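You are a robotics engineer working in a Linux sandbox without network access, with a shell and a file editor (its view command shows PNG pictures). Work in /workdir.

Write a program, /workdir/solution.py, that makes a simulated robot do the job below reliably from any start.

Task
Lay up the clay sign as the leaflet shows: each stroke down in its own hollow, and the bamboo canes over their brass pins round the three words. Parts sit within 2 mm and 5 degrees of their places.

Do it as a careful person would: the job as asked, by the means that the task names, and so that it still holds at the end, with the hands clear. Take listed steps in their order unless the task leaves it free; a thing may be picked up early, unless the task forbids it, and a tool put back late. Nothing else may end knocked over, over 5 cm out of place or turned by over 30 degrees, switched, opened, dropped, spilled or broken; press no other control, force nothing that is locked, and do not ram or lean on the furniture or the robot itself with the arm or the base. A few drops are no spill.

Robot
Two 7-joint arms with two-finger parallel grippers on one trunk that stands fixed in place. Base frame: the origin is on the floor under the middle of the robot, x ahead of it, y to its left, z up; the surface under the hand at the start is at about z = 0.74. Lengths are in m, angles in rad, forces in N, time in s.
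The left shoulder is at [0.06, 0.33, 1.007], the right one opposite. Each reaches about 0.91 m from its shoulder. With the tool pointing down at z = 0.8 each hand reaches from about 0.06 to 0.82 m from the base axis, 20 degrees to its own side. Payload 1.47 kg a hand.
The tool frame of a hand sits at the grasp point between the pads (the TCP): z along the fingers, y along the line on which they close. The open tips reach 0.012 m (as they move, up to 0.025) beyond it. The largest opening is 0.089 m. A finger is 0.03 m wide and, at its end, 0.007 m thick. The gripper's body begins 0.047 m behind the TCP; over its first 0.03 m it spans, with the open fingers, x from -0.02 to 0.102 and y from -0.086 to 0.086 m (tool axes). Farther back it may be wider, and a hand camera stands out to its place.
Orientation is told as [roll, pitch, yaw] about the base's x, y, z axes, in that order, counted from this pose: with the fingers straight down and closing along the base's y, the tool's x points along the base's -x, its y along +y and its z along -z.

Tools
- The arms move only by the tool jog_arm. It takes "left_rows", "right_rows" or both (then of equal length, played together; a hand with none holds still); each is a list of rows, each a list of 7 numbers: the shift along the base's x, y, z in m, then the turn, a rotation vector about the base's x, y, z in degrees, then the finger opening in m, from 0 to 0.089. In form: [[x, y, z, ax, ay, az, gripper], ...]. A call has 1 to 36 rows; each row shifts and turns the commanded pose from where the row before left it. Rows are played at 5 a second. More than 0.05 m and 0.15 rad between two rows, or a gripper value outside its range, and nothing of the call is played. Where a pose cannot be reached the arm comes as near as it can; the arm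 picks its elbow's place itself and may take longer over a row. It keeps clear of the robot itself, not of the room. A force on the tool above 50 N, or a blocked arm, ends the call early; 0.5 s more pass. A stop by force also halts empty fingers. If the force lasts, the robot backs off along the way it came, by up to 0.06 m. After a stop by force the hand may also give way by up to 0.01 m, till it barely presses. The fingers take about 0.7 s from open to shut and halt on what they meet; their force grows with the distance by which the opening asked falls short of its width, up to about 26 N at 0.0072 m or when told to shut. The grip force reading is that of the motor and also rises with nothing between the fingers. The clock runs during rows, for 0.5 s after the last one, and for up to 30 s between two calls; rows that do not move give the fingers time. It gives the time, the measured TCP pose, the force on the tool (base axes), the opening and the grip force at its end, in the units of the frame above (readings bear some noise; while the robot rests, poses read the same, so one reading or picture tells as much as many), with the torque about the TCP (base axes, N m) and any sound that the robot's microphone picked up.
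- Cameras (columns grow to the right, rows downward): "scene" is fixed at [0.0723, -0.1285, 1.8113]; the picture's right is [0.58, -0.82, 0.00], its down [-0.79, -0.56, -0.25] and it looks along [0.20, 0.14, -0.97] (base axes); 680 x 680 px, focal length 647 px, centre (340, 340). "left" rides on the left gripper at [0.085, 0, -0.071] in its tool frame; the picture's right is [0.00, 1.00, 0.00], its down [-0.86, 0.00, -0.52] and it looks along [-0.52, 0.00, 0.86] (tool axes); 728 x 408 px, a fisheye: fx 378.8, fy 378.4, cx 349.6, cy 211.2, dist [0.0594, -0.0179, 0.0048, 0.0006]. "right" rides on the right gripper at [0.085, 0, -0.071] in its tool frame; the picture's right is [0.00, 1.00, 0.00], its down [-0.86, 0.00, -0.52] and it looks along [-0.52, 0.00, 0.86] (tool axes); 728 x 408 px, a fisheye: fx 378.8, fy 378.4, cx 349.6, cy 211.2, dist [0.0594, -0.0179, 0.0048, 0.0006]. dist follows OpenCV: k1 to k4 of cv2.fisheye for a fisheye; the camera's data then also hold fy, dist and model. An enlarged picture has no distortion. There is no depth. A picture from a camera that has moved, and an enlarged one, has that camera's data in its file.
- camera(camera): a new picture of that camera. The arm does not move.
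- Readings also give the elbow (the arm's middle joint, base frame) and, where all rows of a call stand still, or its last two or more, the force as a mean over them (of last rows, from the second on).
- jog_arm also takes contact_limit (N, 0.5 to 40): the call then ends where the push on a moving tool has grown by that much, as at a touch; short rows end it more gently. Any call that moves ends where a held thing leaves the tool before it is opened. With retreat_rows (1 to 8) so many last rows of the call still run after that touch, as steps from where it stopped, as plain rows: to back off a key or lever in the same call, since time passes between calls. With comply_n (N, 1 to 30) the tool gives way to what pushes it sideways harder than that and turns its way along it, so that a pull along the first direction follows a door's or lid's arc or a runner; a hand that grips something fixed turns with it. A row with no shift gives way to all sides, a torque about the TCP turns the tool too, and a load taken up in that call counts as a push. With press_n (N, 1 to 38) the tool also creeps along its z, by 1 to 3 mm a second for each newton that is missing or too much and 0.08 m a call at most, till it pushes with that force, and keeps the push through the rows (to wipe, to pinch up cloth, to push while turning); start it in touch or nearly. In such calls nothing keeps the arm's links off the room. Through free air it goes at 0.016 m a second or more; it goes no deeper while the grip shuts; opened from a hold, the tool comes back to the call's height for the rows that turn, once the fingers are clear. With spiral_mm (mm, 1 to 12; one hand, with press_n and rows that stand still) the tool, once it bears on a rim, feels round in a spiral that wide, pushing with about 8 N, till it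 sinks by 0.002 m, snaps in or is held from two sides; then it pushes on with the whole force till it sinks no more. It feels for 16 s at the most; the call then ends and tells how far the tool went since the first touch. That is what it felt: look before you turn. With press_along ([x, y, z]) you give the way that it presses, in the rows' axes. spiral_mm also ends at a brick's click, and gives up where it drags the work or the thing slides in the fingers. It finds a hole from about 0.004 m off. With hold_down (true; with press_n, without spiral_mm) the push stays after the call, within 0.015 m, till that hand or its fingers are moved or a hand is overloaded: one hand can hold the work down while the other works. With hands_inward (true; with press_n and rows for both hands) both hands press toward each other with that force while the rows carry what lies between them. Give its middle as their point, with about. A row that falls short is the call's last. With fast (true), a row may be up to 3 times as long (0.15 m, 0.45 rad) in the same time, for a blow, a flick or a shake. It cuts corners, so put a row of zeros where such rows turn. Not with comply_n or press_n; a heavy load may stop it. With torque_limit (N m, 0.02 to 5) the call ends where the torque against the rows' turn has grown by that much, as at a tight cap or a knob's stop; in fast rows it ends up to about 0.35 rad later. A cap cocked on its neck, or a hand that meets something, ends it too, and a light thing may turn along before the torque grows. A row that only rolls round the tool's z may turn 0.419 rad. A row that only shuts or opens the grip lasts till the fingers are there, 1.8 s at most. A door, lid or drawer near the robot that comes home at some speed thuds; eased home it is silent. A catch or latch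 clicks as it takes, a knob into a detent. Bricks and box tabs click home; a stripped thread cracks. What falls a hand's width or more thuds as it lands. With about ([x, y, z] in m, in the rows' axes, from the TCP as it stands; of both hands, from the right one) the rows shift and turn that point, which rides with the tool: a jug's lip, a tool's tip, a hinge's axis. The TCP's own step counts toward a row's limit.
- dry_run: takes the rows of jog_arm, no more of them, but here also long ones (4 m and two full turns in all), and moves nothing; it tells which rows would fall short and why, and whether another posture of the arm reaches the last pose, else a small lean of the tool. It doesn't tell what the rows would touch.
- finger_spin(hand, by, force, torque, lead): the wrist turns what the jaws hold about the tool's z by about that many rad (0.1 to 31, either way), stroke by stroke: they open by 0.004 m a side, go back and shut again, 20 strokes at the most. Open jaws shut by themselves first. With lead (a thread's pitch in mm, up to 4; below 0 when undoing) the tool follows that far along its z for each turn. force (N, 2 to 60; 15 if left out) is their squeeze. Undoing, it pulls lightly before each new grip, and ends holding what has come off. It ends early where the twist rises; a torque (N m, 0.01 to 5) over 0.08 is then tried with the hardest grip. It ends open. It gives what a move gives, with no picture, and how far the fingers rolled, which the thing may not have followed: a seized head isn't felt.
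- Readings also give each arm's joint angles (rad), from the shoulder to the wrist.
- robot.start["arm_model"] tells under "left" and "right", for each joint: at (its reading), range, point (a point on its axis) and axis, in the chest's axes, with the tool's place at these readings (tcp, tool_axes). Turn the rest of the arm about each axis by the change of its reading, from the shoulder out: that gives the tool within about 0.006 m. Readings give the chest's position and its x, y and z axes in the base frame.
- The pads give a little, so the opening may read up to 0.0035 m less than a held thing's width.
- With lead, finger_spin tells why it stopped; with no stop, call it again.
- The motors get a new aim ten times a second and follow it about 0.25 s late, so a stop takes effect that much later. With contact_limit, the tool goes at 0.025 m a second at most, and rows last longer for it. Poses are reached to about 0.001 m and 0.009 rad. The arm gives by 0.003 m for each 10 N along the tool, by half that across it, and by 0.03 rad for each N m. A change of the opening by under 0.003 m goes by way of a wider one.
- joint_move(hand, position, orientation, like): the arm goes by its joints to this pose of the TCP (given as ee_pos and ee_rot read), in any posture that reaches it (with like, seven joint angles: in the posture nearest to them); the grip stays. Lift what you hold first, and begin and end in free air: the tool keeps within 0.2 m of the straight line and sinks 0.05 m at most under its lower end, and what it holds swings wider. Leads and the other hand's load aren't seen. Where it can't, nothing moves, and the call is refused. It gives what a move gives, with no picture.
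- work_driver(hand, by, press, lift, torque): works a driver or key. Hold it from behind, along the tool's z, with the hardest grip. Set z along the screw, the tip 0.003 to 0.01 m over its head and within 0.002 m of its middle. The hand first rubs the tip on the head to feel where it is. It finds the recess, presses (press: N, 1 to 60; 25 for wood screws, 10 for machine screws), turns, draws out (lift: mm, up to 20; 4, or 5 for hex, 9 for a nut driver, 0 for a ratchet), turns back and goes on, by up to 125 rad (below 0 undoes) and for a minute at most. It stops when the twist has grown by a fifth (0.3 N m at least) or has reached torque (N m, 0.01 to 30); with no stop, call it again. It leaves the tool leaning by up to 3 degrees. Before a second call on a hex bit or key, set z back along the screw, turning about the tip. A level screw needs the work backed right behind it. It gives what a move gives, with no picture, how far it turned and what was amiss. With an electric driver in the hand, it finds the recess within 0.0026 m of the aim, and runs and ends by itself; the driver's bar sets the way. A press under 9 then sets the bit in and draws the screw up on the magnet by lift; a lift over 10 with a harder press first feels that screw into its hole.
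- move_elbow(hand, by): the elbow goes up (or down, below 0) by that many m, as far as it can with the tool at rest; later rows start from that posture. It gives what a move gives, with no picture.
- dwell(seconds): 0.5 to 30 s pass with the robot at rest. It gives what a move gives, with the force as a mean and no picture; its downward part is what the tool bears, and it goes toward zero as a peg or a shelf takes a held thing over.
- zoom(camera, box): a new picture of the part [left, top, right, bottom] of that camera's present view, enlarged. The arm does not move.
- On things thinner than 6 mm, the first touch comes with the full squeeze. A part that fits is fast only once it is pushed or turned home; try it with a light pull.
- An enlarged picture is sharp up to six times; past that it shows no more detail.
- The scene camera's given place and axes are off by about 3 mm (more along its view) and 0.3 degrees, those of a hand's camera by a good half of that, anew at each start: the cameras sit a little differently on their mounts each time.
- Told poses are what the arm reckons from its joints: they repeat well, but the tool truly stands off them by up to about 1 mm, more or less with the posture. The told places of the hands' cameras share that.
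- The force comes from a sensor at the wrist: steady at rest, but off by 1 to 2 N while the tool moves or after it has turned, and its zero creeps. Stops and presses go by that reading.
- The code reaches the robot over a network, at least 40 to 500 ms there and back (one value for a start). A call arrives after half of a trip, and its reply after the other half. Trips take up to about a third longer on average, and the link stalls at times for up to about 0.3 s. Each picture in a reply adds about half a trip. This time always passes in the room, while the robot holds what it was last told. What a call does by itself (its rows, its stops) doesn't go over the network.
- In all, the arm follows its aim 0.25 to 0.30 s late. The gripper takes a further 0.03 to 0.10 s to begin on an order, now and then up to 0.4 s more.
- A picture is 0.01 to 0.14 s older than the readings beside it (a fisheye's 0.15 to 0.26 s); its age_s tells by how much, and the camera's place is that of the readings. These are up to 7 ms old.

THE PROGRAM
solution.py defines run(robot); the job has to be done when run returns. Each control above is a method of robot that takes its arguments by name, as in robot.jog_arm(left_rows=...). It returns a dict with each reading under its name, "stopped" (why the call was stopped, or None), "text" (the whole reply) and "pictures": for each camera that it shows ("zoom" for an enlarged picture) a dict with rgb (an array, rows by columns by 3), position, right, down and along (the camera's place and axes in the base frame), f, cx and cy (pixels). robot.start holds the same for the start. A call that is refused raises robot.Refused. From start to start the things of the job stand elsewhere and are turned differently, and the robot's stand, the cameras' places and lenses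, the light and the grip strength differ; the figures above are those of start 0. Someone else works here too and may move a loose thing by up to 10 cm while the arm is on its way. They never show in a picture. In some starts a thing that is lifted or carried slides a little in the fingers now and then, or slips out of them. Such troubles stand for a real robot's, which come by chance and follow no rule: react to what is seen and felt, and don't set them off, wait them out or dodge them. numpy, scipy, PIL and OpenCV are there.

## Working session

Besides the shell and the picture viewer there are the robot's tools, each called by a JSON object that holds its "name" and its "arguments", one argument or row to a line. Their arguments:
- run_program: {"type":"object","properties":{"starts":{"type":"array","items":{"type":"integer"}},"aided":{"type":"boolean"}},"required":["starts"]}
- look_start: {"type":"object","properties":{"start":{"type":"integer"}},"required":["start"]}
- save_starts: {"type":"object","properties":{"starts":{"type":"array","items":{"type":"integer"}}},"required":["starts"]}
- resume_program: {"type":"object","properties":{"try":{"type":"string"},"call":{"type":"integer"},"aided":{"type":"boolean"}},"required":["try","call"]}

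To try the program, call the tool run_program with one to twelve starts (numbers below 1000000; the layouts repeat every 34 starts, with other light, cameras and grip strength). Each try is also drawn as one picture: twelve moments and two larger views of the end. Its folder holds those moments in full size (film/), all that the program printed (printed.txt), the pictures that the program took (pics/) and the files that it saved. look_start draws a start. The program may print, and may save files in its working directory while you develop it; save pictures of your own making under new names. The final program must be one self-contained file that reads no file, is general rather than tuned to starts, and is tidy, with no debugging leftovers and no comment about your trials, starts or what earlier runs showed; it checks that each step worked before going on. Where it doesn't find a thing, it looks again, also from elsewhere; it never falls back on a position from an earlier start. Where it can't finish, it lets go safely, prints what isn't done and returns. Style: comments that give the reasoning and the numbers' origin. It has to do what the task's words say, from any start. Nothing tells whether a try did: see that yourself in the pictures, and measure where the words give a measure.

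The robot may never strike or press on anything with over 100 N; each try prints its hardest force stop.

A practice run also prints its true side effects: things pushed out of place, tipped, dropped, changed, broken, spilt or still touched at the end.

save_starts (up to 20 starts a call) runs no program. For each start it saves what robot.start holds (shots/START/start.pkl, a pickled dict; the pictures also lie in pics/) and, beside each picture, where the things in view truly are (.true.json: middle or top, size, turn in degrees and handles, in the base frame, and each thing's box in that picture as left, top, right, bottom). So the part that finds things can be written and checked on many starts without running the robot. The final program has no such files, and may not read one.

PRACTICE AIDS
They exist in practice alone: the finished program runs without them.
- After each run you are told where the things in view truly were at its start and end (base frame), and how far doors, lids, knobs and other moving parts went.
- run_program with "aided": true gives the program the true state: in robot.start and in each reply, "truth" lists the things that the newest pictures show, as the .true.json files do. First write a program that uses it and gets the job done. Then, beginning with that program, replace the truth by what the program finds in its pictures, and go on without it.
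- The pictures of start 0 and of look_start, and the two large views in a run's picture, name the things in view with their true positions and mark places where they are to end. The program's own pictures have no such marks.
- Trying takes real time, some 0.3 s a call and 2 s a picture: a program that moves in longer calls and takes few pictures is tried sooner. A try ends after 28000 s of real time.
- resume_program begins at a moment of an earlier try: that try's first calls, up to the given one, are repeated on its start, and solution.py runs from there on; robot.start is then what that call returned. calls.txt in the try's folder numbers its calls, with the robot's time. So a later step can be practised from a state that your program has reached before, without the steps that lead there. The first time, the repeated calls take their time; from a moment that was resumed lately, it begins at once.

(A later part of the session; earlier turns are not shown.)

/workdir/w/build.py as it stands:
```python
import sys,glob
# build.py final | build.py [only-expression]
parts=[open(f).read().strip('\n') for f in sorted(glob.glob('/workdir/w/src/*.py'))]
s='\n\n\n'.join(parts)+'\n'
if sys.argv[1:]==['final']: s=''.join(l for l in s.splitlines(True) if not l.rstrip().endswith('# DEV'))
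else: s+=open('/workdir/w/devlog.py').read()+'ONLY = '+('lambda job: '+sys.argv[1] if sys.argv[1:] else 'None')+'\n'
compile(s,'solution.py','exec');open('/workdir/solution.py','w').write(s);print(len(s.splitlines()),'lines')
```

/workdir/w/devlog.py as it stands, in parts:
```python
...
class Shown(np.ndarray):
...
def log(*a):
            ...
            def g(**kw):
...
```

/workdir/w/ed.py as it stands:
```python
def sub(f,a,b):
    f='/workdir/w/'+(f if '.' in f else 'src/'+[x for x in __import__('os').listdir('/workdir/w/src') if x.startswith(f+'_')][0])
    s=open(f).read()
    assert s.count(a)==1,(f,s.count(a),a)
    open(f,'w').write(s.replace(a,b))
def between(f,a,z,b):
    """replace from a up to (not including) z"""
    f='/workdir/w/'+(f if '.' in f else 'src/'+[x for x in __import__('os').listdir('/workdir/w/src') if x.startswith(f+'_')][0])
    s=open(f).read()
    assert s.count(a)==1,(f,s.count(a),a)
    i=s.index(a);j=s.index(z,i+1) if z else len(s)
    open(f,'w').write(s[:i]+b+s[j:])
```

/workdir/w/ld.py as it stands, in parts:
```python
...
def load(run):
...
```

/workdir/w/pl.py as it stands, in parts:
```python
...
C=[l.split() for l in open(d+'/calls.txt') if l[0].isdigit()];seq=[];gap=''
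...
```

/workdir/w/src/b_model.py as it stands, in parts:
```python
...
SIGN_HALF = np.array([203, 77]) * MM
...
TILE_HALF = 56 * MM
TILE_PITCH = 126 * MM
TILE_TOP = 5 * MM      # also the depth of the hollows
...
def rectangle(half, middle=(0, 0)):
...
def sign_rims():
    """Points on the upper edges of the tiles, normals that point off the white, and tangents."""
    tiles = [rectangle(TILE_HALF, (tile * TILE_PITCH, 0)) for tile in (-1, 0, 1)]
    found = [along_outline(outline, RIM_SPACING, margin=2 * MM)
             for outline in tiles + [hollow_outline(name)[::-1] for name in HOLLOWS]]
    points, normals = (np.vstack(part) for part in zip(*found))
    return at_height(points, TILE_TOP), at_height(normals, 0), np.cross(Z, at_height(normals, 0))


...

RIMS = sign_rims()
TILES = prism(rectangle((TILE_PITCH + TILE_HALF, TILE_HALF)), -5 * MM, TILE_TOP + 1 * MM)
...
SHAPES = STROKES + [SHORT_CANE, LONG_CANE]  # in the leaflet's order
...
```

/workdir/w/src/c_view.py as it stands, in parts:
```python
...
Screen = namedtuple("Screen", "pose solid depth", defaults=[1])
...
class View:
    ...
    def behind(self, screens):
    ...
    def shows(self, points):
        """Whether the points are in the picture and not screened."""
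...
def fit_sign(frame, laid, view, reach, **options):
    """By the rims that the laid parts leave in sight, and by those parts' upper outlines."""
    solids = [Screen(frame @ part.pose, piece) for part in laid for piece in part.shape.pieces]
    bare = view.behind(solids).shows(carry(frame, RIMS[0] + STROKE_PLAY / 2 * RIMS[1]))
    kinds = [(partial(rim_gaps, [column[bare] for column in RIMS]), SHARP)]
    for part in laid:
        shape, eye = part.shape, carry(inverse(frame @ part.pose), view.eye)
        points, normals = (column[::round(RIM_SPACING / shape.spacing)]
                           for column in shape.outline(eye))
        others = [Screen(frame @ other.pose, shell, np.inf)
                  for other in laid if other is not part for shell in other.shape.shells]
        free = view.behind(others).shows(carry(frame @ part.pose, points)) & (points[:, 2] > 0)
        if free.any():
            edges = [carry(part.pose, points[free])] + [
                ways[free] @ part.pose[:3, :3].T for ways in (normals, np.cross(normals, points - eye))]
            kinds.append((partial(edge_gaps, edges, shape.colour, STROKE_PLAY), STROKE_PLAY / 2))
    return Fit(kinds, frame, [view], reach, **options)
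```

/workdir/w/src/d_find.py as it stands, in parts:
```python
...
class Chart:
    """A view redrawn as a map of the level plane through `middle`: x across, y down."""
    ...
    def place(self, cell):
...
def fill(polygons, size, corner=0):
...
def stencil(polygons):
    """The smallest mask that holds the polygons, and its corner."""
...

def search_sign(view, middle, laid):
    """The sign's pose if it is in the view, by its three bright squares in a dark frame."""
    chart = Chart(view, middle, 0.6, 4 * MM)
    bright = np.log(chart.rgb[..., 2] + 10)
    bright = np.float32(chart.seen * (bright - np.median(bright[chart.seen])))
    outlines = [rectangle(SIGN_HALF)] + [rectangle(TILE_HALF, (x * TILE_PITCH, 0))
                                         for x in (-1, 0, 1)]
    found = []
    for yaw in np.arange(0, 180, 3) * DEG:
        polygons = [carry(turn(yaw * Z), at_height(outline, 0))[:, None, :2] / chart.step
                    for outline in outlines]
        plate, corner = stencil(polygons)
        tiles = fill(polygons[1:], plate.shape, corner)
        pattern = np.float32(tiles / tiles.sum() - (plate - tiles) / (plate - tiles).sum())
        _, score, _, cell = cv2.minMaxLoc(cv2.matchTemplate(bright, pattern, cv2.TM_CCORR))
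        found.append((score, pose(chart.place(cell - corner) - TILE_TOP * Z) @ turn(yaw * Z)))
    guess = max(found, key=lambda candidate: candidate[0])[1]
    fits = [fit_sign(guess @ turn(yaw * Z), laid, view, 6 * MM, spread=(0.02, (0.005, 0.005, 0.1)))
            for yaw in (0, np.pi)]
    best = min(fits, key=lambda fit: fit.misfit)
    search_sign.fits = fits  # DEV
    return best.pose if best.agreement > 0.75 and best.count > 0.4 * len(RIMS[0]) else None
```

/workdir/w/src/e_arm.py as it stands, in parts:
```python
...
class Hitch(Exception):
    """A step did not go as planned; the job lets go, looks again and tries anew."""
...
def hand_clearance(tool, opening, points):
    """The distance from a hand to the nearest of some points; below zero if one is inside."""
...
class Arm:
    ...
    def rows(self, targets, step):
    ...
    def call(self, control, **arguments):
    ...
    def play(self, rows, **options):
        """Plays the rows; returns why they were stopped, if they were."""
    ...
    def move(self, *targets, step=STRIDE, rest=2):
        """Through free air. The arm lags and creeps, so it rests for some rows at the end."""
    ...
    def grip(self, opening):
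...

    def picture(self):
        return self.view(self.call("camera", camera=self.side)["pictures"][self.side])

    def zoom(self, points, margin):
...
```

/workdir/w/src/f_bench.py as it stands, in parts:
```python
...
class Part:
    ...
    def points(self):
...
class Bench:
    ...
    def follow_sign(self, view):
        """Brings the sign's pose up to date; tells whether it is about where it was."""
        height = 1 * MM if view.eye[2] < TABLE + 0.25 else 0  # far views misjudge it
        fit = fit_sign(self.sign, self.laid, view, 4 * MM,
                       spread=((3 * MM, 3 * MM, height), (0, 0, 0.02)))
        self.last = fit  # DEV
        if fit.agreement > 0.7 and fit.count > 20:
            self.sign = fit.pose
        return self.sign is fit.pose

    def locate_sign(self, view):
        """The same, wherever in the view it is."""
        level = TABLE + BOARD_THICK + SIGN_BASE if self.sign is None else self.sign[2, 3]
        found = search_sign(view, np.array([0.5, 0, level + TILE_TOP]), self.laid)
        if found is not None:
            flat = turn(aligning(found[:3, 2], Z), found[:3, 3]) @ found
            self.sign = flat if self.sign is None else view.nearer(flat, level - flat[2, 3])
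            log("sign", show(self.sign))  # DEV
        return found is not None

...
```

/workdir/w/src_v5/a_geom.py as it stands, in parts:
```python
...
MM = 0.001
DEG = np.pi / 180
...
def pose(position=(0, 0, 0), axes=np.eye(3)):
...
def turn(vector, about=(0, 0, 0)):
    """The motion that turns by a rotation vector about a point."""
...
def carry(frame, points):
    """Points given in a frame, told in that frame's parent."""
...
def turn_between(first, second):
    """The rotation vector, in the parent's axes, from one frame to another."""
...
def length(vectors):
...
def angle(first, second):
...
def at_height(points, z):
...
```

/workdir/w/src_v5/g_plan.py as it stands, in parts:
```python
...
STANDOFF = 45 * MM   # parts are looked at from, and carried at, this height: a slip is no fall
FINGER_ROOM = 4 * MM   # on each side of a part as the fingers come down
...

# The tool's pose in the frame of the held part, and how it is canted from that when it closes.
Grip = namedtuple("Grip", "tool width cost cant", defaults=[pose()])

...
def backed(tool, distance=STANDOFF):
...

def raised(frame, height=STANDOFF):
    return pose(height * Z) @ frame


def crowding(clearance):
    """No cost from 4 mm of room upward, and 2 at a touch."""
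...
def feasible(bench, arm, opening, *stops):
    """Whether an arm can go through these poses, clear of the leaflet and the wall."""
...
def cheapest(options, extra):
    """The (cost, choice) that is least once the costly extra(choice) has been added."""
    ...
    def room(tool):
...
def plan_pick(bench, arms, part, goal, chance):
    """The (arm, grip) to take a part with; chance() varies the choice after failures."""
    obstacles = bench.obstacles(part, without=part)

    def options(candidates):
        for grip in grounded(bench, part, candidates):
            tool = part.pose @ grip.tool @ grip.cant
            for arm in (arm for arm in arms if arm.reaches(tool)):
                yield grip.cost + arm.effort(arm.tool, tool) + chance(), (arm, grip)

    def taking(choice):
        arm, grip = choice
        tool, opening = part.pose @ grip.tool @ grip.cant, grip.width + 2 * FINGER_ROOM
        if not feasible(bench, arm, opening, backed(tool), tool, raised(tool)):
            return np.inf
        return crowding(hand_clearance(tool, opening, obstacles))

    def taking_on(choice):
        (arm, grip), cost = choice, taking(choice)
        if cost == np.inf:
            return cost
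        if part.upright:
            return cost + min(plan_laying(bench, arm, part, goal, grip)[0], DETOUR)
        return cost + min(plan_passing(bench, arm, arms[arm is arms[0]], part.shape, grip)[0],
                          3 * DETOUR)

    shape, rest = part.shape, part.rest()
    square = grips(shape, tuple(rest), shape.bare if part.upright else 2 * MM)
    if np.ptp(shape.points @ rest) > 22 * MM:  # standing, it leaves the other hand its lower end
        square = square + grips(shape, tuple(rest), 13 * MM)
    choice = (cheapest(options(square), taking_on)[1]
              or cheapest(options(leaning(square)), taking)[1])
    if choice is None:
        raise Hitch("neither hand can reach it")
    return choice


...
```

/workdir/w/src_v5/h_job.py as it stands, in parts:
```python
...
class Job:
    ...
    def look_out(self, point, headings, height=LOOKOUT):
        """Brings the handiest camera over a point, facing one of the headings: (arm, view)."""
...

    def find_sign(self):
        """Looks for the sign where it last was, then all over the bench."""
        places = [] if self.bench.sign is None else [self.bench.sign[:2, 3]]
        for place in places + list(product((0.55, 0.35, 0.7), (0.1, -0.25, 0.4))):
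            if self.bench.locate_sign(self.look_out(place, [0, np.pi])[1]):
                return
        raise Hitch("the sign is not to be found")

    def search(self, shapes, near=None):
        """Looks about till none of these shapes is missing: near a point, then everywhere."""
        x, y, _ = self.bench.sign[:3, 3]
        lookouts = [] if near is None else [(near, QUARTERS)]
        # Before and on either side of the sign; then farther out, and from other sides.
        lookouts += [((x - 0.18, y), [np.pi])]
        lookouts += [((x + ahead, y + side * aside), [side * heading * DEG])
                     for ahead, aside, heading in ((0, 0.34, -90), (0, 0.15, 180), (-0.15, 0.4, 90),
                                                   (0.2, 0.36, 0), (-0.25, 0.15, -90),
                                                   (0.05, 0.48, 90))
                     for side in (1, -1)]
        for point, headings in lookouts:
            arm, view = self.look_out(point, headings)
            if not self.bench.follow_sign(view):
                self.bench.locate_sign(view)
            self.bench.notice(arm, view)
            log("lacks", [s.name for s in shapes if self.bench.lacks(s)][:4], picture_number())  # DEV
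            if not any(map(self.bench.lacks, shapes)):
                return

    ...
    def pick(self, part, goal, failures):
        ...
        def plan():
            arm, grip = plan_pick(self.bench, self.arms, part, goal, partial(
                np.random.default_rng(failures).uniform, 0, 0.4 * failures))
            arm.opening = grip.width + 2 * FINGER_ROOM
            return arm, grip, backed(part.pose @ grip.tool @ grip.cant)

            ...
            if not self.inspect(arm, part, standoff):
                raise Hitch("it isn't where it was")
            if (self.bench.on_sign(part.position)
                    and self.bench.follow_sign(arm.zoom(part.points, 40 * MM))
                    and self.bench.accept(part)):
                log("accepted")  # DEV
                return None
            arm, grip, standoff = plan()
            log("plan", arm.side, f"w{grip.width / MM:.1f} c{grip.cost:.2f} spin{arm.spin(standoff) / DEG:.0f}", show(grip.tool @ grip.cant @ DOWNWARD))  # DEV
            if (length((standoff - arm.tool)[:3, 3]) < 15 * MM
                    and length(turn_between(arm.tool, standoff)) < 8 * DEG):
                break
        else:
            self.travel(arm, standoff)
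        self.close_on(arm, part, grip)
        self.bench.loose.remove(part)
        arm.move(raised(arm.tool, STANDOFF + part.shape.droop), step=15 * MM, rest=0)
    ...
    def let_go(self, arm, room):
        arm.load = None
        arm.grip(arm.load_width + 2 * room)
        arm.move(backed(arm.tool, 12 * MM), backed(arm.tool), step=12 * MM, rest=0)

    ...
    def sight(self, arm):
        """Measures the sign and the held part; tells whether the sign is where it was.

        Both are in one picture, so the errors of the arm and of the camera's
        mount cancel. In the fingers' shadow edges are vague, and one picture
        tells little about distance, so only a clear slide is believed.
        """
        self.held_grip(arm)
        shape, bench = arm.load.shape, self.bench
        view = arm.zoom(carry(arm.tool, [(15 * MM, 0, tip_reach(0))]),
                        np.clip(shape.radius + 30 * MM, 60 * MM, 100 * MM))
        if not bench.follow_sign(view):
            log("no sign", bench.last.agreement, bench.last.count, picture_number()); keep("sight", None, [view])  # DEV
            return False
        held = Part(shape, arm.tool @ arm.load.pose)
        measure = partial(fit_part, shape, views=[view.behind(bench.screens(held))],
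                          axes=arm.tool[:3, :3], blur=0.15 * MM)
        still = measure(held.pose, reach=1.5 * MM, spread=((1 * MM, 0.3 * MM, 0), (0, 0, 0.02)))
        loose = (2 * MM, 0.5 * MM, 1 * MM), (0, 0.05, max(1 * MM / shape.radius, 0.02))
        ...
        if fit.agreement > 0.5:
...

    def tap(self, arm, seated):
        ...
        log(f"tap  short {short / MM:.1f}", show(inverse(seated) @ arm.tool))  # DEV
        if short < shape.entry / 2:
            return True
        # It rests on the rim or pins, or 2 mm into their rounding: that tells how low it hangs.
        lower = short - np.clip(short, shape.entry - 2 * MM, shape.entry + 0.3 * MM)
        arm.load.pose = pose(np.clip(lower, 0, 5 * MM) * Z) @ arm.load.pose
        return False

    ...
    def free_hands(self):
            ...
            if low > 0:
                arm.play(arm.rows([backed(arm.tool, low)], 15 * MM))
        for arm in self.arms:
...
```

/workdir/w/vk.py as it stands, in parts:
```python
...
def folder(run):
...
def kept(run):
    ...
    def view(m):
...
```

View /workdir/w/m.png

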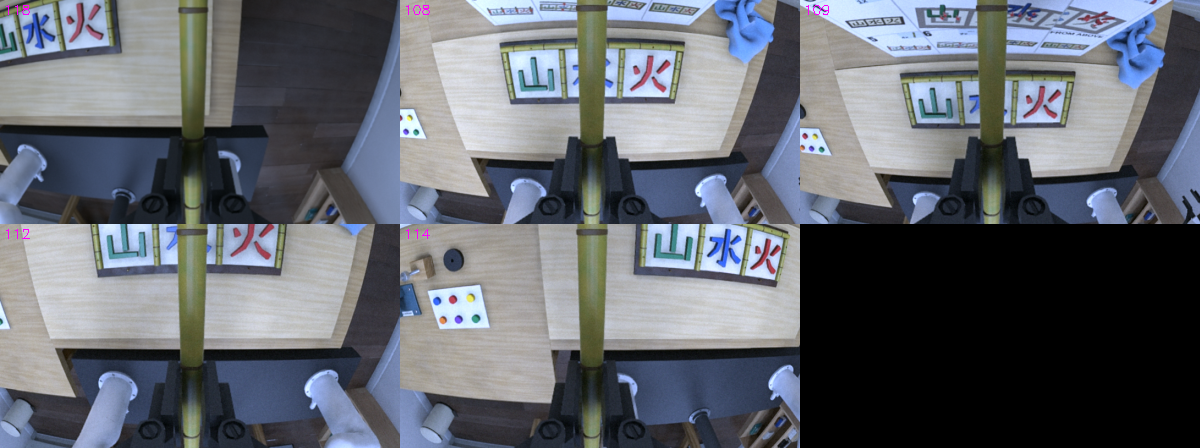

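```bash
cd /workdir/w; export OMP_NUM_THREADS=1 OPENBLAS_NUM_THREADS=1; cat > e17.py <<'E'
from ed import *
between('d','    """The sign\'s pose if it is in the view','    guess = max(found','''    """The sign's pose if it is in the view, by its three bright squares in a dark frame.

    Both long sides must be dark, or the bench's edge would do as well.
    """
    chart = Chart(view, middle, 0.6, 4 * MM)
    bright = np.log(chart.rgb[..., 2] + 10)
    bright = np.float32(chart.seen * (bright - np.median(bright[chart.seen])))
    halves = [rectangle(SIGN_HALF * (1, 0.5), SIGN_HALF * (0, y)) for y in (-0.5, 0.5)]
    found = []
    for yaw in np.arange(0, 180, 3) * DEG:
        polygons = [carry(turn(yaw * Z), at_height(outline, 0))[:, None, :2] / chart.step
                    for outline in halves + SQUARES]
        plate, corner = stencil(polygons)
        tiles = fill(polygons[2:], plate.shape, corner)
        sides = [fill([half], plate.shape, corner) > tiles for half in polygons[:2]]
        scores = [cv2.matchTemplate(bright, np.float32(tiles / tiles.sum() - side / side.sum()),
                                    cv2.TM_CCORR) for side in sides]
        _, score, _, cell = cv2.minMaxLoc(np.minimum(*scores))
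        found.append((score, pose(chart.place(cell - corner) - TILE_TOP * Z) @ turn(yaw * Z)))
''')
sub('b','''    tiles = [rectangle(TILE_HALF, (tile * TILE_PITCH, 0)) for tile in (-1, 0, 1)]
''','')
sub('b','for outline in tiles + [hollow','for outline in SQUARES + [hollow')
sub('b','RIMS = sign_rims()','SQUARES = [rectangle(TILE_HALF, (tile * TILE_PITCH, 0)) for tile in (-1, 0, 1)]\nRIMS = sign_rims()')
sub('e','''    def picture(self):
        return self.view(self.call("camera", camera=self.side)["pictures"][self.side])
''','''    def past_load(self, view):
        """The view without what the held part hides."""
        shells = self.load.shape.shells if self.load else []
        return view.behind(Screen(self.tool @ self.load.pose, shell) for shell in shells)

    def picture(self):
        picture = self.call("camera", camera=self.side)["pictures"][self.side]
        return self.past_load(self.view(picture))
''')
sub('h','''        if not bench.follow_sign(view):
            log("no sign"''','''        if not bench.follow_sign(arm.past_load(view)):
            log("no sign"''')
# easing off
sub('h','''        if short < shape.entry / 2:
            return True
''','''        if short < shape.entry / 2:
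            # Opened under the push, the fingertips would bear on the tile. A stop has eased it.
            push = 0 if arm.readings["stopped"] else max(short + 2 * MM, 0)
            arm.move(raised(arm.tool, push + 1 * MM), rest=0)
            return True
''')
sub('h','''        arm.move(backed(arm.tool, 12 * MM), backed(arm.tool), step=12 * MM, rest=0)''','''        arm.move(*retreat(arm.tool, STANDOFF), step=12 * MM, rest=0)''')
sub('h','''                arm.play(arm.rows([backed(arm.tool, low)], 15 * MM))''','''                arm.play(arm.rows(retreat(arm.tool, low), 15 * MM))''')
sub('g','''def raised(frame''','''def retreat(tool, distance):
    """Stops on the way back. They are close at first: a quick start from a touch gives a jolt."""
    return [backed(tool, min(back, distance)) for back in (2 * MM, 6 * MM, 14 * MM, distance)]


def raised(frame''')
E
python e17.py; python t36.py; cat > t37.py <<'E'
"""search_sign on all kept wide views"""
from vk import *
from multiprocessing import Pool
def job(run):
  out=[];K=kept(run);s=K[-1]['sign'];G=[Part(sh,h) for sh in SHAPES for h in sh.homes]
  W=[k for k in K if k['tag']=='wide']
  for j,k in enumerate(W):
    laid=[g for g in G if k['sign'] is not None and any(n==g.shape.name and np.allclose(p,k['sign']@g.pose,atol=1e-7) for n,p in k['parts'])]
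    v=k['get']()[0];f=search_sign(v,np.array([.5,0,.759]),laid);b=min(search_sign.fits,key=lambda f:f.misfit)
    vis=v.shows(carry(s,RIMS[0])).mean()
    out.append((run,j,len(laid),vis,f is not None,length((b.pose-s)[:2,3])/MM,length(turn_between(b.pose,s))/DEG,b.agreement,b.count))
  return out
runs=[f"{r}.{d.split('start')[-1]}" for r in sys.argv[1:] for d in sorted(glob.glob(f'/workdir/runs/{int(r):03d}_*'))]
R=sum(Pool(2).map(job,runs),[])
print(len(R),sum(r[4] for r in R),'first',sum(r[4] for r in R if r[1]==0),len(runs),'min agr',sorted(round(r[7],2) for r in R if r[1]==0)[:6])
for r in R:
    if r[4] and (r[5]>5 or r[6]>2) or not r[4] and r[3]>.8: print(*[round(x,2) if isinstance(x,float) else x for x in r])
E
python t37.py 13 14 16
```

```text
15.11858 113 True 0.22/563/28 0.82/518/8 [476. 110. 757.   0.   0. -90.]
15.11858 114 True 0.32/627/25 0.81/510/7 [477. 110. 757.   0.   0. -90.]
15.11858 115 True 0.38/592/22 0.97/472/1 [476. 111. 754.  -0.   0. -90.]
15.11858 116 True 0.35/631/24 0.91/509/5 [477. 110. 756.   0.  -0. -90.]
15.11858 117 True 0.21/448/28 0.84/432/6 [475. 109. 756.   0.   0. -90.]
15.11858 118 True 0.37/531/23 0.98/384/1 [477. 109. 752.  -0.  -0. -90.]
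15.11858 119 True 0.26/510/26 0.91/514/4 [476. 110. 755.   0.   0. -90.]
15.11858 120 False 0.05/797/34 0.05/891/34 [ 706.  245.  735.   -0.   -0. -111.]
15.11858 121 False 0.07/803/33 0.07/864/33 [701.  77. 763.  -0.   0.  94.]
15.11858 122 True 0.29/656/26 0.79/525/8 [477. 109. 757.   0.   0. -90.]
15.7412 108 True 0.31/619/25 0.82/536/7 [481. 110. 755.   0.  -0. -90.]
15.7412 109 True 0.31/595/25 0.84/508/6 [482. 111. 755.   0.  -0. -90.]
15.7412 110 True 0.38/607/22 0.97/534/2 [477. 107. 758.   0.  -1. -90.]
15.7412 111 True 0.38/570/22 0.99/483/1 [480. 111. 755.  -0.  -0. -90.]
15.7412 112 False 0.05/687/34 0.06/658/33 [408.  -1. 766.   0.  -0.  -8.]
15.7412 113 True 0.28/509/26 0.98/479/1 [476. 107. 756.   0.  -0. -90.]
15.7412 114 False 0.11/616/32 0.10/716/32 [394. 105. 750.  -0.   0. 180.]
832
249 108 first 30 30 min agr [0.99, 0.99, 0.99, 1.0, 1.0, 1.0]
13.58 8 12 1.0 True 6.16 0.4 0.95 560
16.7412 0 0 1.0 True 6.87 0.57 1.0 831
16.7412 1 0 1.0 True 6.55 0.54 1.0 828
```

```bash
cd /workdir/w; export OMP_NUM_THREADS=1 OPENBLAS_NUM_THREADS=1; cat > t38.py <<'E'
from vk import *
for r in sys.argv[1:]:
  for d in sorted(glob.glob(f'/workdir/runs/{int(r):03d}_*')):
    K=pickle.load(open(d+'/kept.pkl','rb'));C=np.array([t['centre'] for k in K for t in k['truth'] if 'sign' in t['name']])
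    print(d[-12:],(C[-1]-C[0])/MM,end=' | ')
E
python t38.py 14 16; echo; grep -n "mount\| sign " ../runs/016_start7412/log.txt | head; python pl.py 15.4113 show 4 420 57 58 59 60 62 63 64 65
```

```text
/014_start10 [1. 0. 0.] | /014_start17 [ 1. -1.  0.] | /014_start18 [2. 1. 0.] | s/014_start2 [3. 0. 0.] | /014_start20 [2. 0. 0.] | /014_start25 [ 1. -1.  0.] | /014_start28 [1. 0. 0.] | s/014_start3 [2. 0. 0.] | /014_start31 [0. 0. 0.] | /014_start32 [ 1. -1.  0.] | s/014_start5 [2. 0. 0.] | s/014_start8 [1. 0. 0.] | 6_start11858 [ 2. -1.  0.] | 16_start2022 [0. 0. 0.] | 16_start4113 [0. 0. 0.] | 16_start5247 [1. 0. 0.] | 16_start7412 [4. 1. 0.] | 16_start8575 [ 1. -1.  0.] | 
1:4 mount left [1.1 0.1 -1.8 0 0 0] 1.00
2:7 mount left [1.1 0.1 -1.8 0 0 0] 1.00
4:12 mount right [1.2 -0.2 0.1 0 0 0] 1.00
5:15 mount right [1.2 -0.2 0.1 0 0 0] 1.00
7:23 sign [473.7 109.5 753.4 0 0 -90.2]
158:707 !!! The sign is laid up.
```

```bash
cd /workdir/w; export OMP_NUM_THREADS=1 OPENBLAS_NUM_THREADS=1; cat > t38.py <<'E'
from vk import *
for r in sys.argv[1:]:
    K=pickle.load(open(folder(r)+'/kept.pkl','rb'));s0=[k for k in K if k['tag']=='sight'][0]['sign']
    print(r,end=': ')
    for k in K:
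        c=[t['centre'] for t in k['truth'] if 'sign' in t['name']]
        if k['tag']=='sight' and c: print(f"{k['time']:.0f}s {c[0][0]*1000:.0f}/{k['sign'][0,3]*1000:.1f}",end=' ')
    print()
E
python t38.py 16.7412 14.2 14.3
```

```text
16.7412: 82s 475/475.2 110s 475/474.4 139s 475/474.1 170s 475/474.8 202s 475/475.0 241s 475/475.5 300s 475/474.2 306s 475/474.4 343s 475/474.5 399s 475/474.1 442s 475/475.8 486s 476/475.0 493s 476/475.2 527s 476/476.0 560s 477/476.4 591s 477/477.8 620s 478/478.7 650s 478/478.8 684s 479/479.2 
14.2: 66s 525/525.0 91s 525/524.5 114s 525/524.7 147s 525/524.7 178s 525/524.6 205s 525/524.9 231s 525/525.0 237s 525/525.3 266s 525/525.0 294s 526/525.3 327s 526/525.4 333s 526/525.6 366s 526/525.4 394s 526/525.7 423s 526/526.2 453s 527/526.6 459s 527/526.7 485s 527/525.7 513s 528/527.2 540s 528/527.3 
14.3: 77s 475/475.2 105s 475/474.4 132s 475/474.4 162s 475/474.5 169s 475/474.6 203s 475/474.8 237s 475/474.6 271s 475/475.8 298s 475/476.1 333s 475/475.2 366s 476/474.5 426s 476/476.3 433s 476/476.6 462s 476/475.6 496s 476/475.0 527s 476/475.1 560s 476/475.7 590s 476/476.8 620s 476/476.8 
```

View /workdir/w/m.png

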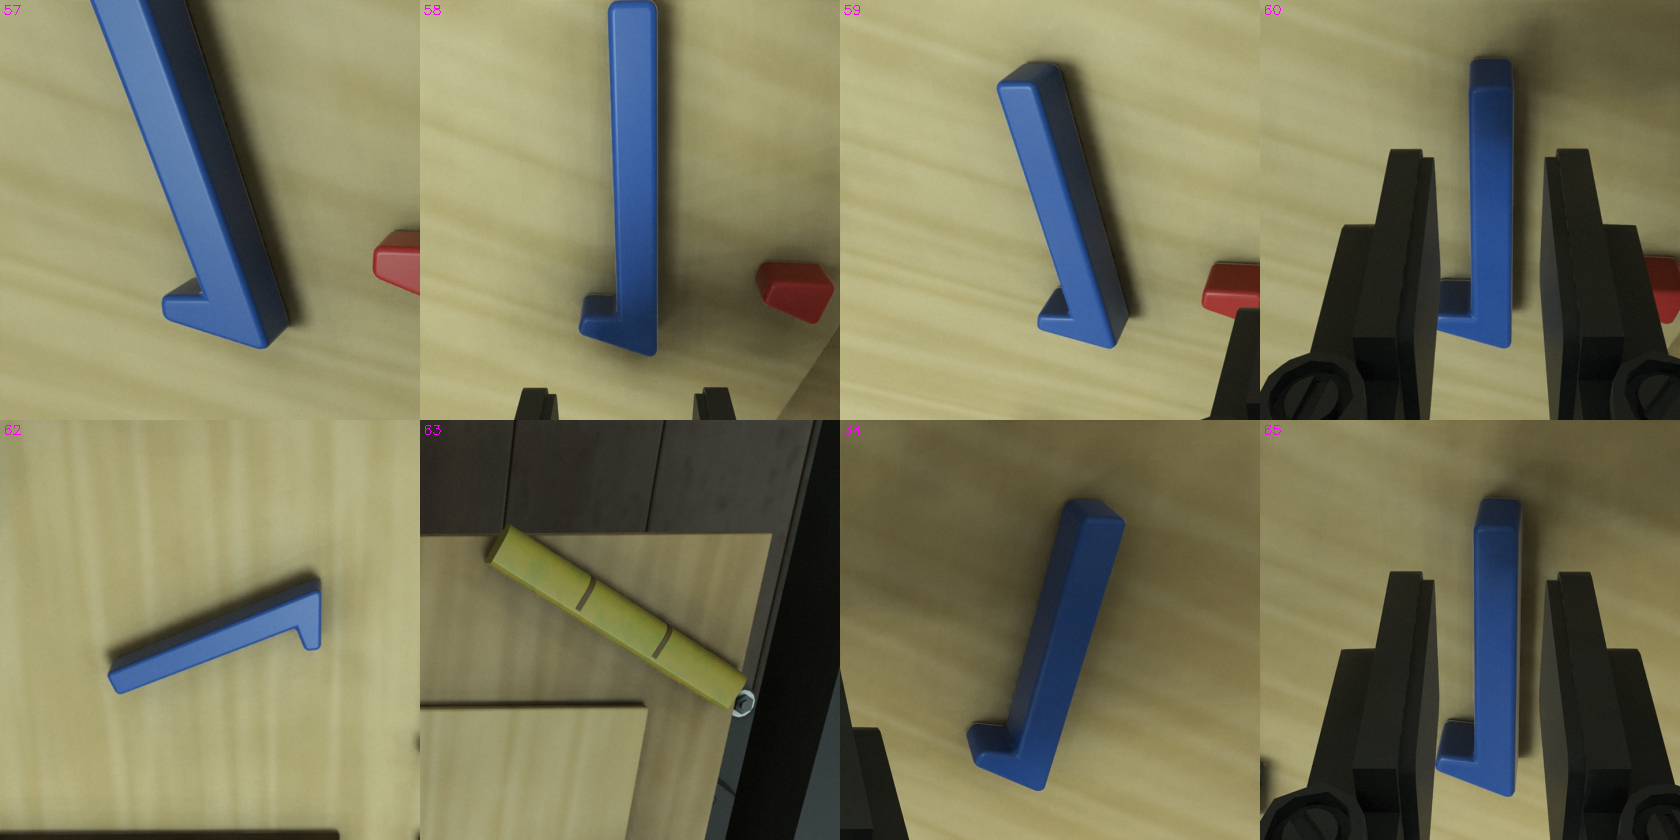

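```bash
cd /workdir/w; export OMP_NUM_THREADS=1 OPENBLAS_NUM_THREADS=1; cat > e18.py <<'E'
from ed import *
between('d','    fits = [fit_sign(guess',None,'''    search_sign.fits = []  # DEV
    for parts, yaw in product((laid, []), (0, np.pi)):  # the parts may have come off
        fit = fit_sign(guess @ turn(yaw * Z), parts, view, 6 * MM,
                       spread=(0.02, (0.005, 0.005, 0.1)))
        search_sign.fits.append(fit)  # DEV
        if fit.agreement > 0.75 and fit.count > 0.4 * len(RIMS[0]):
            return fit.pose
    return None
''')
between('f','        fit = fit_sign(self.sign, self.laid','    def locate_sign','''        for parts in (self.laid, []):  # the parts may have come off
            fit = fit_sign(self.sign, parts, view, 4 * MM,
                           spread=((3 * MM, 3 * MM, height), (0, 0, 0.02)))
            self.last = fit  # DEV
            if parts is not self.laid: log("BARE FIT", fit.agreement, fit.count)  # DEV
            if fit.agreement > 0.7 and fit.count > 20:
                self.sign = fit.pose
                return True
        return False

''')
sub('g','''# The tool's pose in the frame of the held part, and how it is canted from that when it closes.
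Grip = namedtuple("Grip", "tool width cost cant", defaults=[pose()])''','''# The tool's pose in the frame of the held part; as it comes in, how it is canted
# from that and what room each finger leaves.
Grip = namedtuple("Grip", "tool width cost cant room", defaults=[pose(), FINGER_ROOM])''')
sub('g','''grip.tool @ grip.cant, grip.width + 2 * FINGER_ROOM
        if not feasible''','''grip.tool @ grip.cant, grip.width + 2 * grip.room
        if not feasible''')
sub('g','''    choice = (cheapest(options(square), taking_on)[1]''','''    tight = [grip._replace(room=FINGER_ROOM / 2, cost=grip.cost + 0.5) for grip in square]
    choice = (cheapest(options(square + tight), taking_on)[1]''')
sub('h','''            arm.opening = grip.width + 2 * FINGER_ROOM
            return arm, grip''','''            arm.opening = grip.width + 2 * grip.room
            return arm, grip''')
sub('h','c{grip.cost:.2f} spin','c{grip.cost:.2f}{" TIGHT" * (grip.room < FINGER_ROOM)} spin')
between('h','    def find_sign','    def search','''    def tour(self, lookouts):
        """(arm, view) from each (point, headings) that a camera gets to."""
        for lookout in lookouts:
            with suppress(Hitch):
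                yield self.look_out(*lookout)

    def find_sign(self):
        """Looks for the sign where it last was, then all over the bench."""
        places = [] if self.bench.sign is None else [self.bench.sign[:2, 3]]
        places += product((0.55, 0.35, 0.7), (0.1, -0.25, 0.4))
        for _, view in self.tour((place, [0, np.pi]) for place in places):
            if self.bench.locate_sign(view):
                return
        raise Hitch("the sign is not to be found")

''')
sub('h','''        for point, headings in lookouts:
            arm, view = self.look_out(point, headings)
''','''        for arm, view in self.tour(lookouts):
''')
sub('c','''            edges = [carry(part.pose, points[free])] + [
                ways[free] @ part.pose[:3, :3].T for ways in (normals, np.cross(normals, points - eye))]
''','''            ways = np.array([normals, np.cross(normals, points - eye)]) @ part.pose[:3, :3].T
            edges = carry(part.pose, points[free]), *ways[:, free]
''')
E
python e18.py; python build.py final; python lint.py; python build.py; python t36.py | grep -c True; cat mock.py | head -70; (python mock.py "[16,1,9,14]" > o1.txt 2>&1 & python mock.py "[21,22,24,29]" > o2.txt 2>&1; wait); cut -c1-220 o1.txt o2.txt | head -40
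```

```text
2029 lines
['log', 'keep', 'show']
2152 lines
13
"""Kinematics-only run of the job's planning and paths."""
from kin import *
from t23 import truth
import time,sys
NAMES={'long straight green':'long green','short straight green':'short green','long curved red':'long red','short bamboo cane':'short cane'}
LIM=np.array([[-3.054,3.054],[-2.03,2.03],[-3.054,3.054],[-.05,3.16],[-3.054,3.054],[-1.66,3.11],[-3.054,3.054]])
M={s:[(unit(np.array(a,float)),np.array(p),at) for p,a,at in zip(m['point'],m['axis'],m['at'])] for s,m in st['arm_model'].items() if s in('left','right')}
T0={s:pose(st['arm_model'][s]['tcp'],Rotation.from_matrix(np.array(st['arm_model'][s]['tool_axes']).T).as_matrix()) for s in M}
def fk(side,q):
    R=np.eye(3);t=np.array(st['chest position']);A=[];P=[]
    for (a,p,at),x in zip(M[side],q):
        A.append(R@a);P.append(R@p+t);r=cv2.Rodrigues(a*(x-at))[0];t=t+R@(p-r@p);R=R@r
    T=pose(t,R)@T0[side];A=np.array(A);P=np.array(P)
    return T,np.c_[np.cross(A,T[:3,3]-P),A].T,P
def solve(side,q,cmd,n=2):
    for i in range(n):
        T,J,P=fk(side,q);e=np.r_[(cmd-T)[:3,3],turn_between(T,cmd)];d=np.linalg.pinv(J)@e;q=q+d/max(1,abs(d).max()/.4)
    return q,P
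class Mock:
    class Refused(Exception): pass
    def __init__(s):
        s.start=dict(st);s.q={h:np.array(st[h+'_joint angles']) for h in M};s.cmd={h:fk(h,s.q[h])[0] for h in M};s.w={h:.089 for h in M};s.t=0;s.notes={};s.what=''
        s.start.update(s.read())
    def read(s):
        r=dict(time=s.t,stopped=None)
        for h in M: r.update({h+'_ee_pos':s.cmd[h][:3,3].copy(),h+'_ee_rot':Rotation.from_matrix((s.cmd[h]@DOWNWARD)[:3,:3]).as_euler('xyz'),h+'_joint angles':s.q[h],h+'_gripper_width':s.w[h]})
        return r
    def note(s,k,v,h):
        import traceback
        key=(s.what,k,h[0],'.'.join(f.name for f in traceback.extract_stack() if 'h_job' in f.filename and f.name not in('attempt','bring')))
        if v<s.notes.get(key,(9e9,))[0]: s.notes[key]=(round(v,2),show(s.cmd[h]@DOWNWARD).round().astype(int))
    def jog_arm(s,left_rows=None,right_rows=None,**kw):
        h='left' if left_rows else 'right';arm=s.job.arms[h=='right'];o=s.job.other(arm)
        for row in np.array(left_rows or right_rows):
            s.w[h]=row[6] or s.closed;s.t+=.2
            if not row[:6].any(): continue
            c=s.cmd[h];s.cmd[h]=c=pose(row[:3])@turn(row[3:6]*DEG,c[:3,3])@c
            if kw.get('contact_limit') and arm.load:
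                low=s.job.bench.board-carry(c,arm.load.points)[:,2].min()
                if low>0: s.cmd[h]=raised(c,low);return s.read()
            s.q[h],P=solve(h,s.q[h],c)
            over=np.minimum(s.q[h]-LIM[:,0],LIM[:,1]-s.q[h])
            if over.min()<0: s.note(f'j{over.argmin()+1}',over.min(),h)
            hand=carry(c,hand_points(round(s.w[h],3)));load=carry(c,arm.load.points[::5]) if arm.load else hand[:0];both=np.vstack([hand,load])
            cl=s.job.bench.leaflet.clearance(both)
            if cl<5*MM: s.note('leaflet',cl/MM,h)
            if length((o.tool-c)[:3,3])<.4:
                cl=hand_clearance(o.tool,o.width,hand[::3])
                if cl<1*MM: s.note('hands',cl/MM,h)
            if arm.load and abs(row[:2]).max()>.008 and load[:,2].min()<.772: s.note('low',(load[:,2].min()-.768)/MM,h)
        return s.read()
    def move_elbow(s,hand,by):
        q=s.q[hand];s.t+=1.8;s.lifts=getattr(s,'lifts',0)+1
        for i in range(60):
            T,J,P=fk(hand,q);n=np.linalg.svd(J)[2][-1]*.1
            z=[fk(hand,q+w*n)[2][3,2]-P[3,2] for w in(1,-1)]
            if max(z)<.0006: break
            q=solve(hand,q+(1,-1)[np.argmax(z)]*n,s.cmd[hand])[0]
        s.q[hand]=q;return s.read()
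    def joint_move(s,hand,position,orientation,like):
        s.q[hand]=solve(hand,np.array(like,float),s.cmd[hand],20)[0];s.t+=1.5
        return s.read()
def trial(seed):
    rng=np.random.default_rng(seed);r=Mock();job=r.job=Job(r);b=job.bench;T=truth(seed%34)
    c=[t for t in T if 'sign' in t['name']][0]['centre'];b.sign=pose((*c[:2],.7542))@turn(-np.pi/2*Z);b.leaflet=Leaflet(c[0]+.118,c[1]-.214,c[1]+.214)
    for t in T:
        if 'sign' in t['name']: continue
        n=t['name']
        for a,z in NAMES.items(): n=n.replace(a,z)
        sh=named(n);yaw=t['yaw']+90*(n=='short cane' and t['size'][1]>t['size'][0])
1 356s ['hooked blue slow 13', 'short blue slow 18', 'drop red slow 7'] lifts 6 downs 1
9 420s ['hooked blue slow 7', 'curved blue slow 17', 'short blue slow 8', 'short cane slow 12'] lifts 7 downs 4
multiprocessing.pool.RemoteTraceback: 
"""
Traceback (most recent call last):
  File "/workdir/w/mock.py", line 104, in trial
    job.attempt(g,0)
    ~~~~~~~~~~~^^^^^
  File "/workdir/w/src/h_job.py", line 374, in attempt
    arm = self.pick(part, goal, failures)
  File "/workdir/w/mock.py", line 87, in pick
    job.dbg=part;return oldp(part,goal,f)
                        ~~~~^^^^^^^^^^^^^
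  File "/workdir/w/src/h_job.py", line 177, in pick
    arm, grip, standoff = plan()
                          ~~~~^^
  File "/workdir/w/src/h_job.py", line 172, in plan
    arm, grip = plan_pick(self.bench, self.arms, part, goal, partial(
                ~~~~~~~~~^^^^^^^^^^^^^^^^^^^^^^^^^^^^^^^^^^^^^^^^^^^^
  File "/workdir/w/src/g_plan.py", line 263, in plan_pick
    or cheapest(options(leaning(square)), taking)[1])
       ~~~~~~~~^^^^^^^^^^^^^^^^^^^^^^^^^^^^^^^^^^
  File "/workdir/w/src/g_plan.py", line 81, in cheapest
    for cost, choice in sorted(options, key=lambda option: option[0]):
                        ~~~~~~^^^^^^^^^^^^^^^^^^^^^^^^^^^^^^^^^^^^^^^
  File "/workdir/w/src/g_plan.py", line 236, in options
    for grip in grounded(bench, part, candidates):
                ~~~~~~~~^^^^^^^^^^^^^^^^^^^^^^^^^
  File "/workdir/w/src/g_plan.py", line 216, in grounded
    for grip in candidates:
                ^^^^^^^^^^
  File "/workdir/w/src/g_plan.py", line 201, in leaning
    tool, width, cost, _ = alike[index]
```

```bash
cd /workdir/w; export OMP_NUM_THREADS=1 OPENBLAS_NUM_THREADS=1; cat > e19.py <<'E'
from ed import *
sub('g','''# The tool's pose in the frame of the held part; as it comes in, how it is canted
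# from that and what room each finger leaves.
Grip = namedtuple("Grip", "tool width cost cant room", defaults=[pose(), FINGER_ROOM])''','''# The tool's pose in the frame of the held part, and how it is canted from that when it closes.
Grip = namedtuple("Grip", "tool width cost cant", defaults=[pose()])''')
between('g','    def taking(choice):','    def taking_on','''    def squeezing(grip):
        """(cost, opening) for coming in. Among other things the fingers may leave half the room."""
        tool, risk = part.pose @ grip.tool @ grip.cant, 0.5 + 10 * angle(grip.cant[:3, 2], Z)
        return cheapest([(0, grip.width + 2 * FINGER_ROOM), (risk, grip.width + FINGER_ROOM)],
                        lambda opening: crowding(hand_clearance(tool, opening, obstacles)))

    def taking(choice):
        arm, grip = choice
        tool, opening = part.pose @ grip.tool @ grip.cant, grip.width + 2 * FINGER_ROOM
        if not feasible(bench, arm, opening, backed(tool), tool, raised(tool)):
            return np.inf
        return squeezing(grip)[0]

''')
sub('g','''    tight = [grip._replace(room=FINGER_ROOM / 2, cost=grip.cost + 0.5) for grip in square]
    choice = (cheapest(options(square + tight), taking_on)[1]''','''    choice = (cheapest(options(square), taking_on)[1]''')
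sub('g','''neither hand can reach it")
    return choice''','''neither hand can reach it")
    return *choice, squeezing(choice[1])[1]''')
sub('g','The (arm, grip) to take a part with; chance() varies the choice after failures.','The (arm, grip, opening) to take a part with; chance() varies the choice after failures.')
sub('h','''            arm, grip = plan_pick(self.bench''','''            arm, grip, opening = plan_pick(self.bench''')
sub('h','''            arm.opening = grip.width + 2 * grip.room
''','''            arm.opening = opening
''')
sub('h','(grip.room < FINGER_ROOM)','bool(arm.opening < grip.width + 6 * MM)')
E
python e19.py; python build.py final; python lint.py; python build.py; time python mock.py "list(range(34))" > o1.txt 2>&1; cut -c1-200 o1.txt | head -40
```

```text
2033 lines
['log', 'keep', 'show']
2156 lines
0 352s [] lifts 10 downs 1
1 356s ['short blue slow 7'] lifts 6 downs 1
2 321s [] lifts 4 downs 0
3 328s [] lifts 10 downs 0
4 366s ['short cane slow 7'] lifts 5 downs 0
5 319s [] lifts 6 downs 0
7 312s [] lifts 2 downs 0
6 339s [] lifts 8 downs 0
8 310s [] lifts 6 downs 0
10 318s [] lifts 5 downs 0
9 420s ['short cane slow 7'] lifts 7 downs 4
11 321s [] lifts 5 downs 0
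12 346s ['long green lean 20/0'] lifts 10 downs 1
13 335s [] lifts 5 downs 0
14 374s ['short red lean 20/0', 'drop red slow 7'] lifts 9 downs 2
15 326s ['short red lean 11/5'] lifts 4 downs 1
16 353s ['short green lean 21/5', 'angled blue lean 10/0'] lifts 13 downs 2
17 323s [] lifts 3 downs 1
18 318s [] lifts 4 downs 0
19 340s ['drop red lean 10/0'] lifts 8 downs 1
20 329s [] lifts 7 downs 0
21 362s ['drop red slow 6'] lifts 11 downs 1
22 375s ['short green lean 25/15', 'short blue slow 8'] lifts 6 downs 1
23 342s ['curved blue lean 10/10'] lifts 7 downs 1
25 338s [] lifts 7 downs 1
24 391s ['short green lean 22/20', 'short cane lean 20/0'] lifts 12 downs 2
27 360s [] lifts 5 downs 3
26 337s [] lifts 7 downs 0
28 322s [] lifts 6 downs 0
     short red j4 l pick.travel -0.06 [ 222  395  823    0    0 -167]
29 380s [] lifts 12 downs 0
30 326s [] lifts 7 downs 0
31 333s [] lifts 6 downs 0
32 318s [] lifts 6 downs 0
33 327s ['short red lean 20/0'] lifts 5 downs 1
real	4m39.393s
user	9m6.761s
sys	0m1.237s
```

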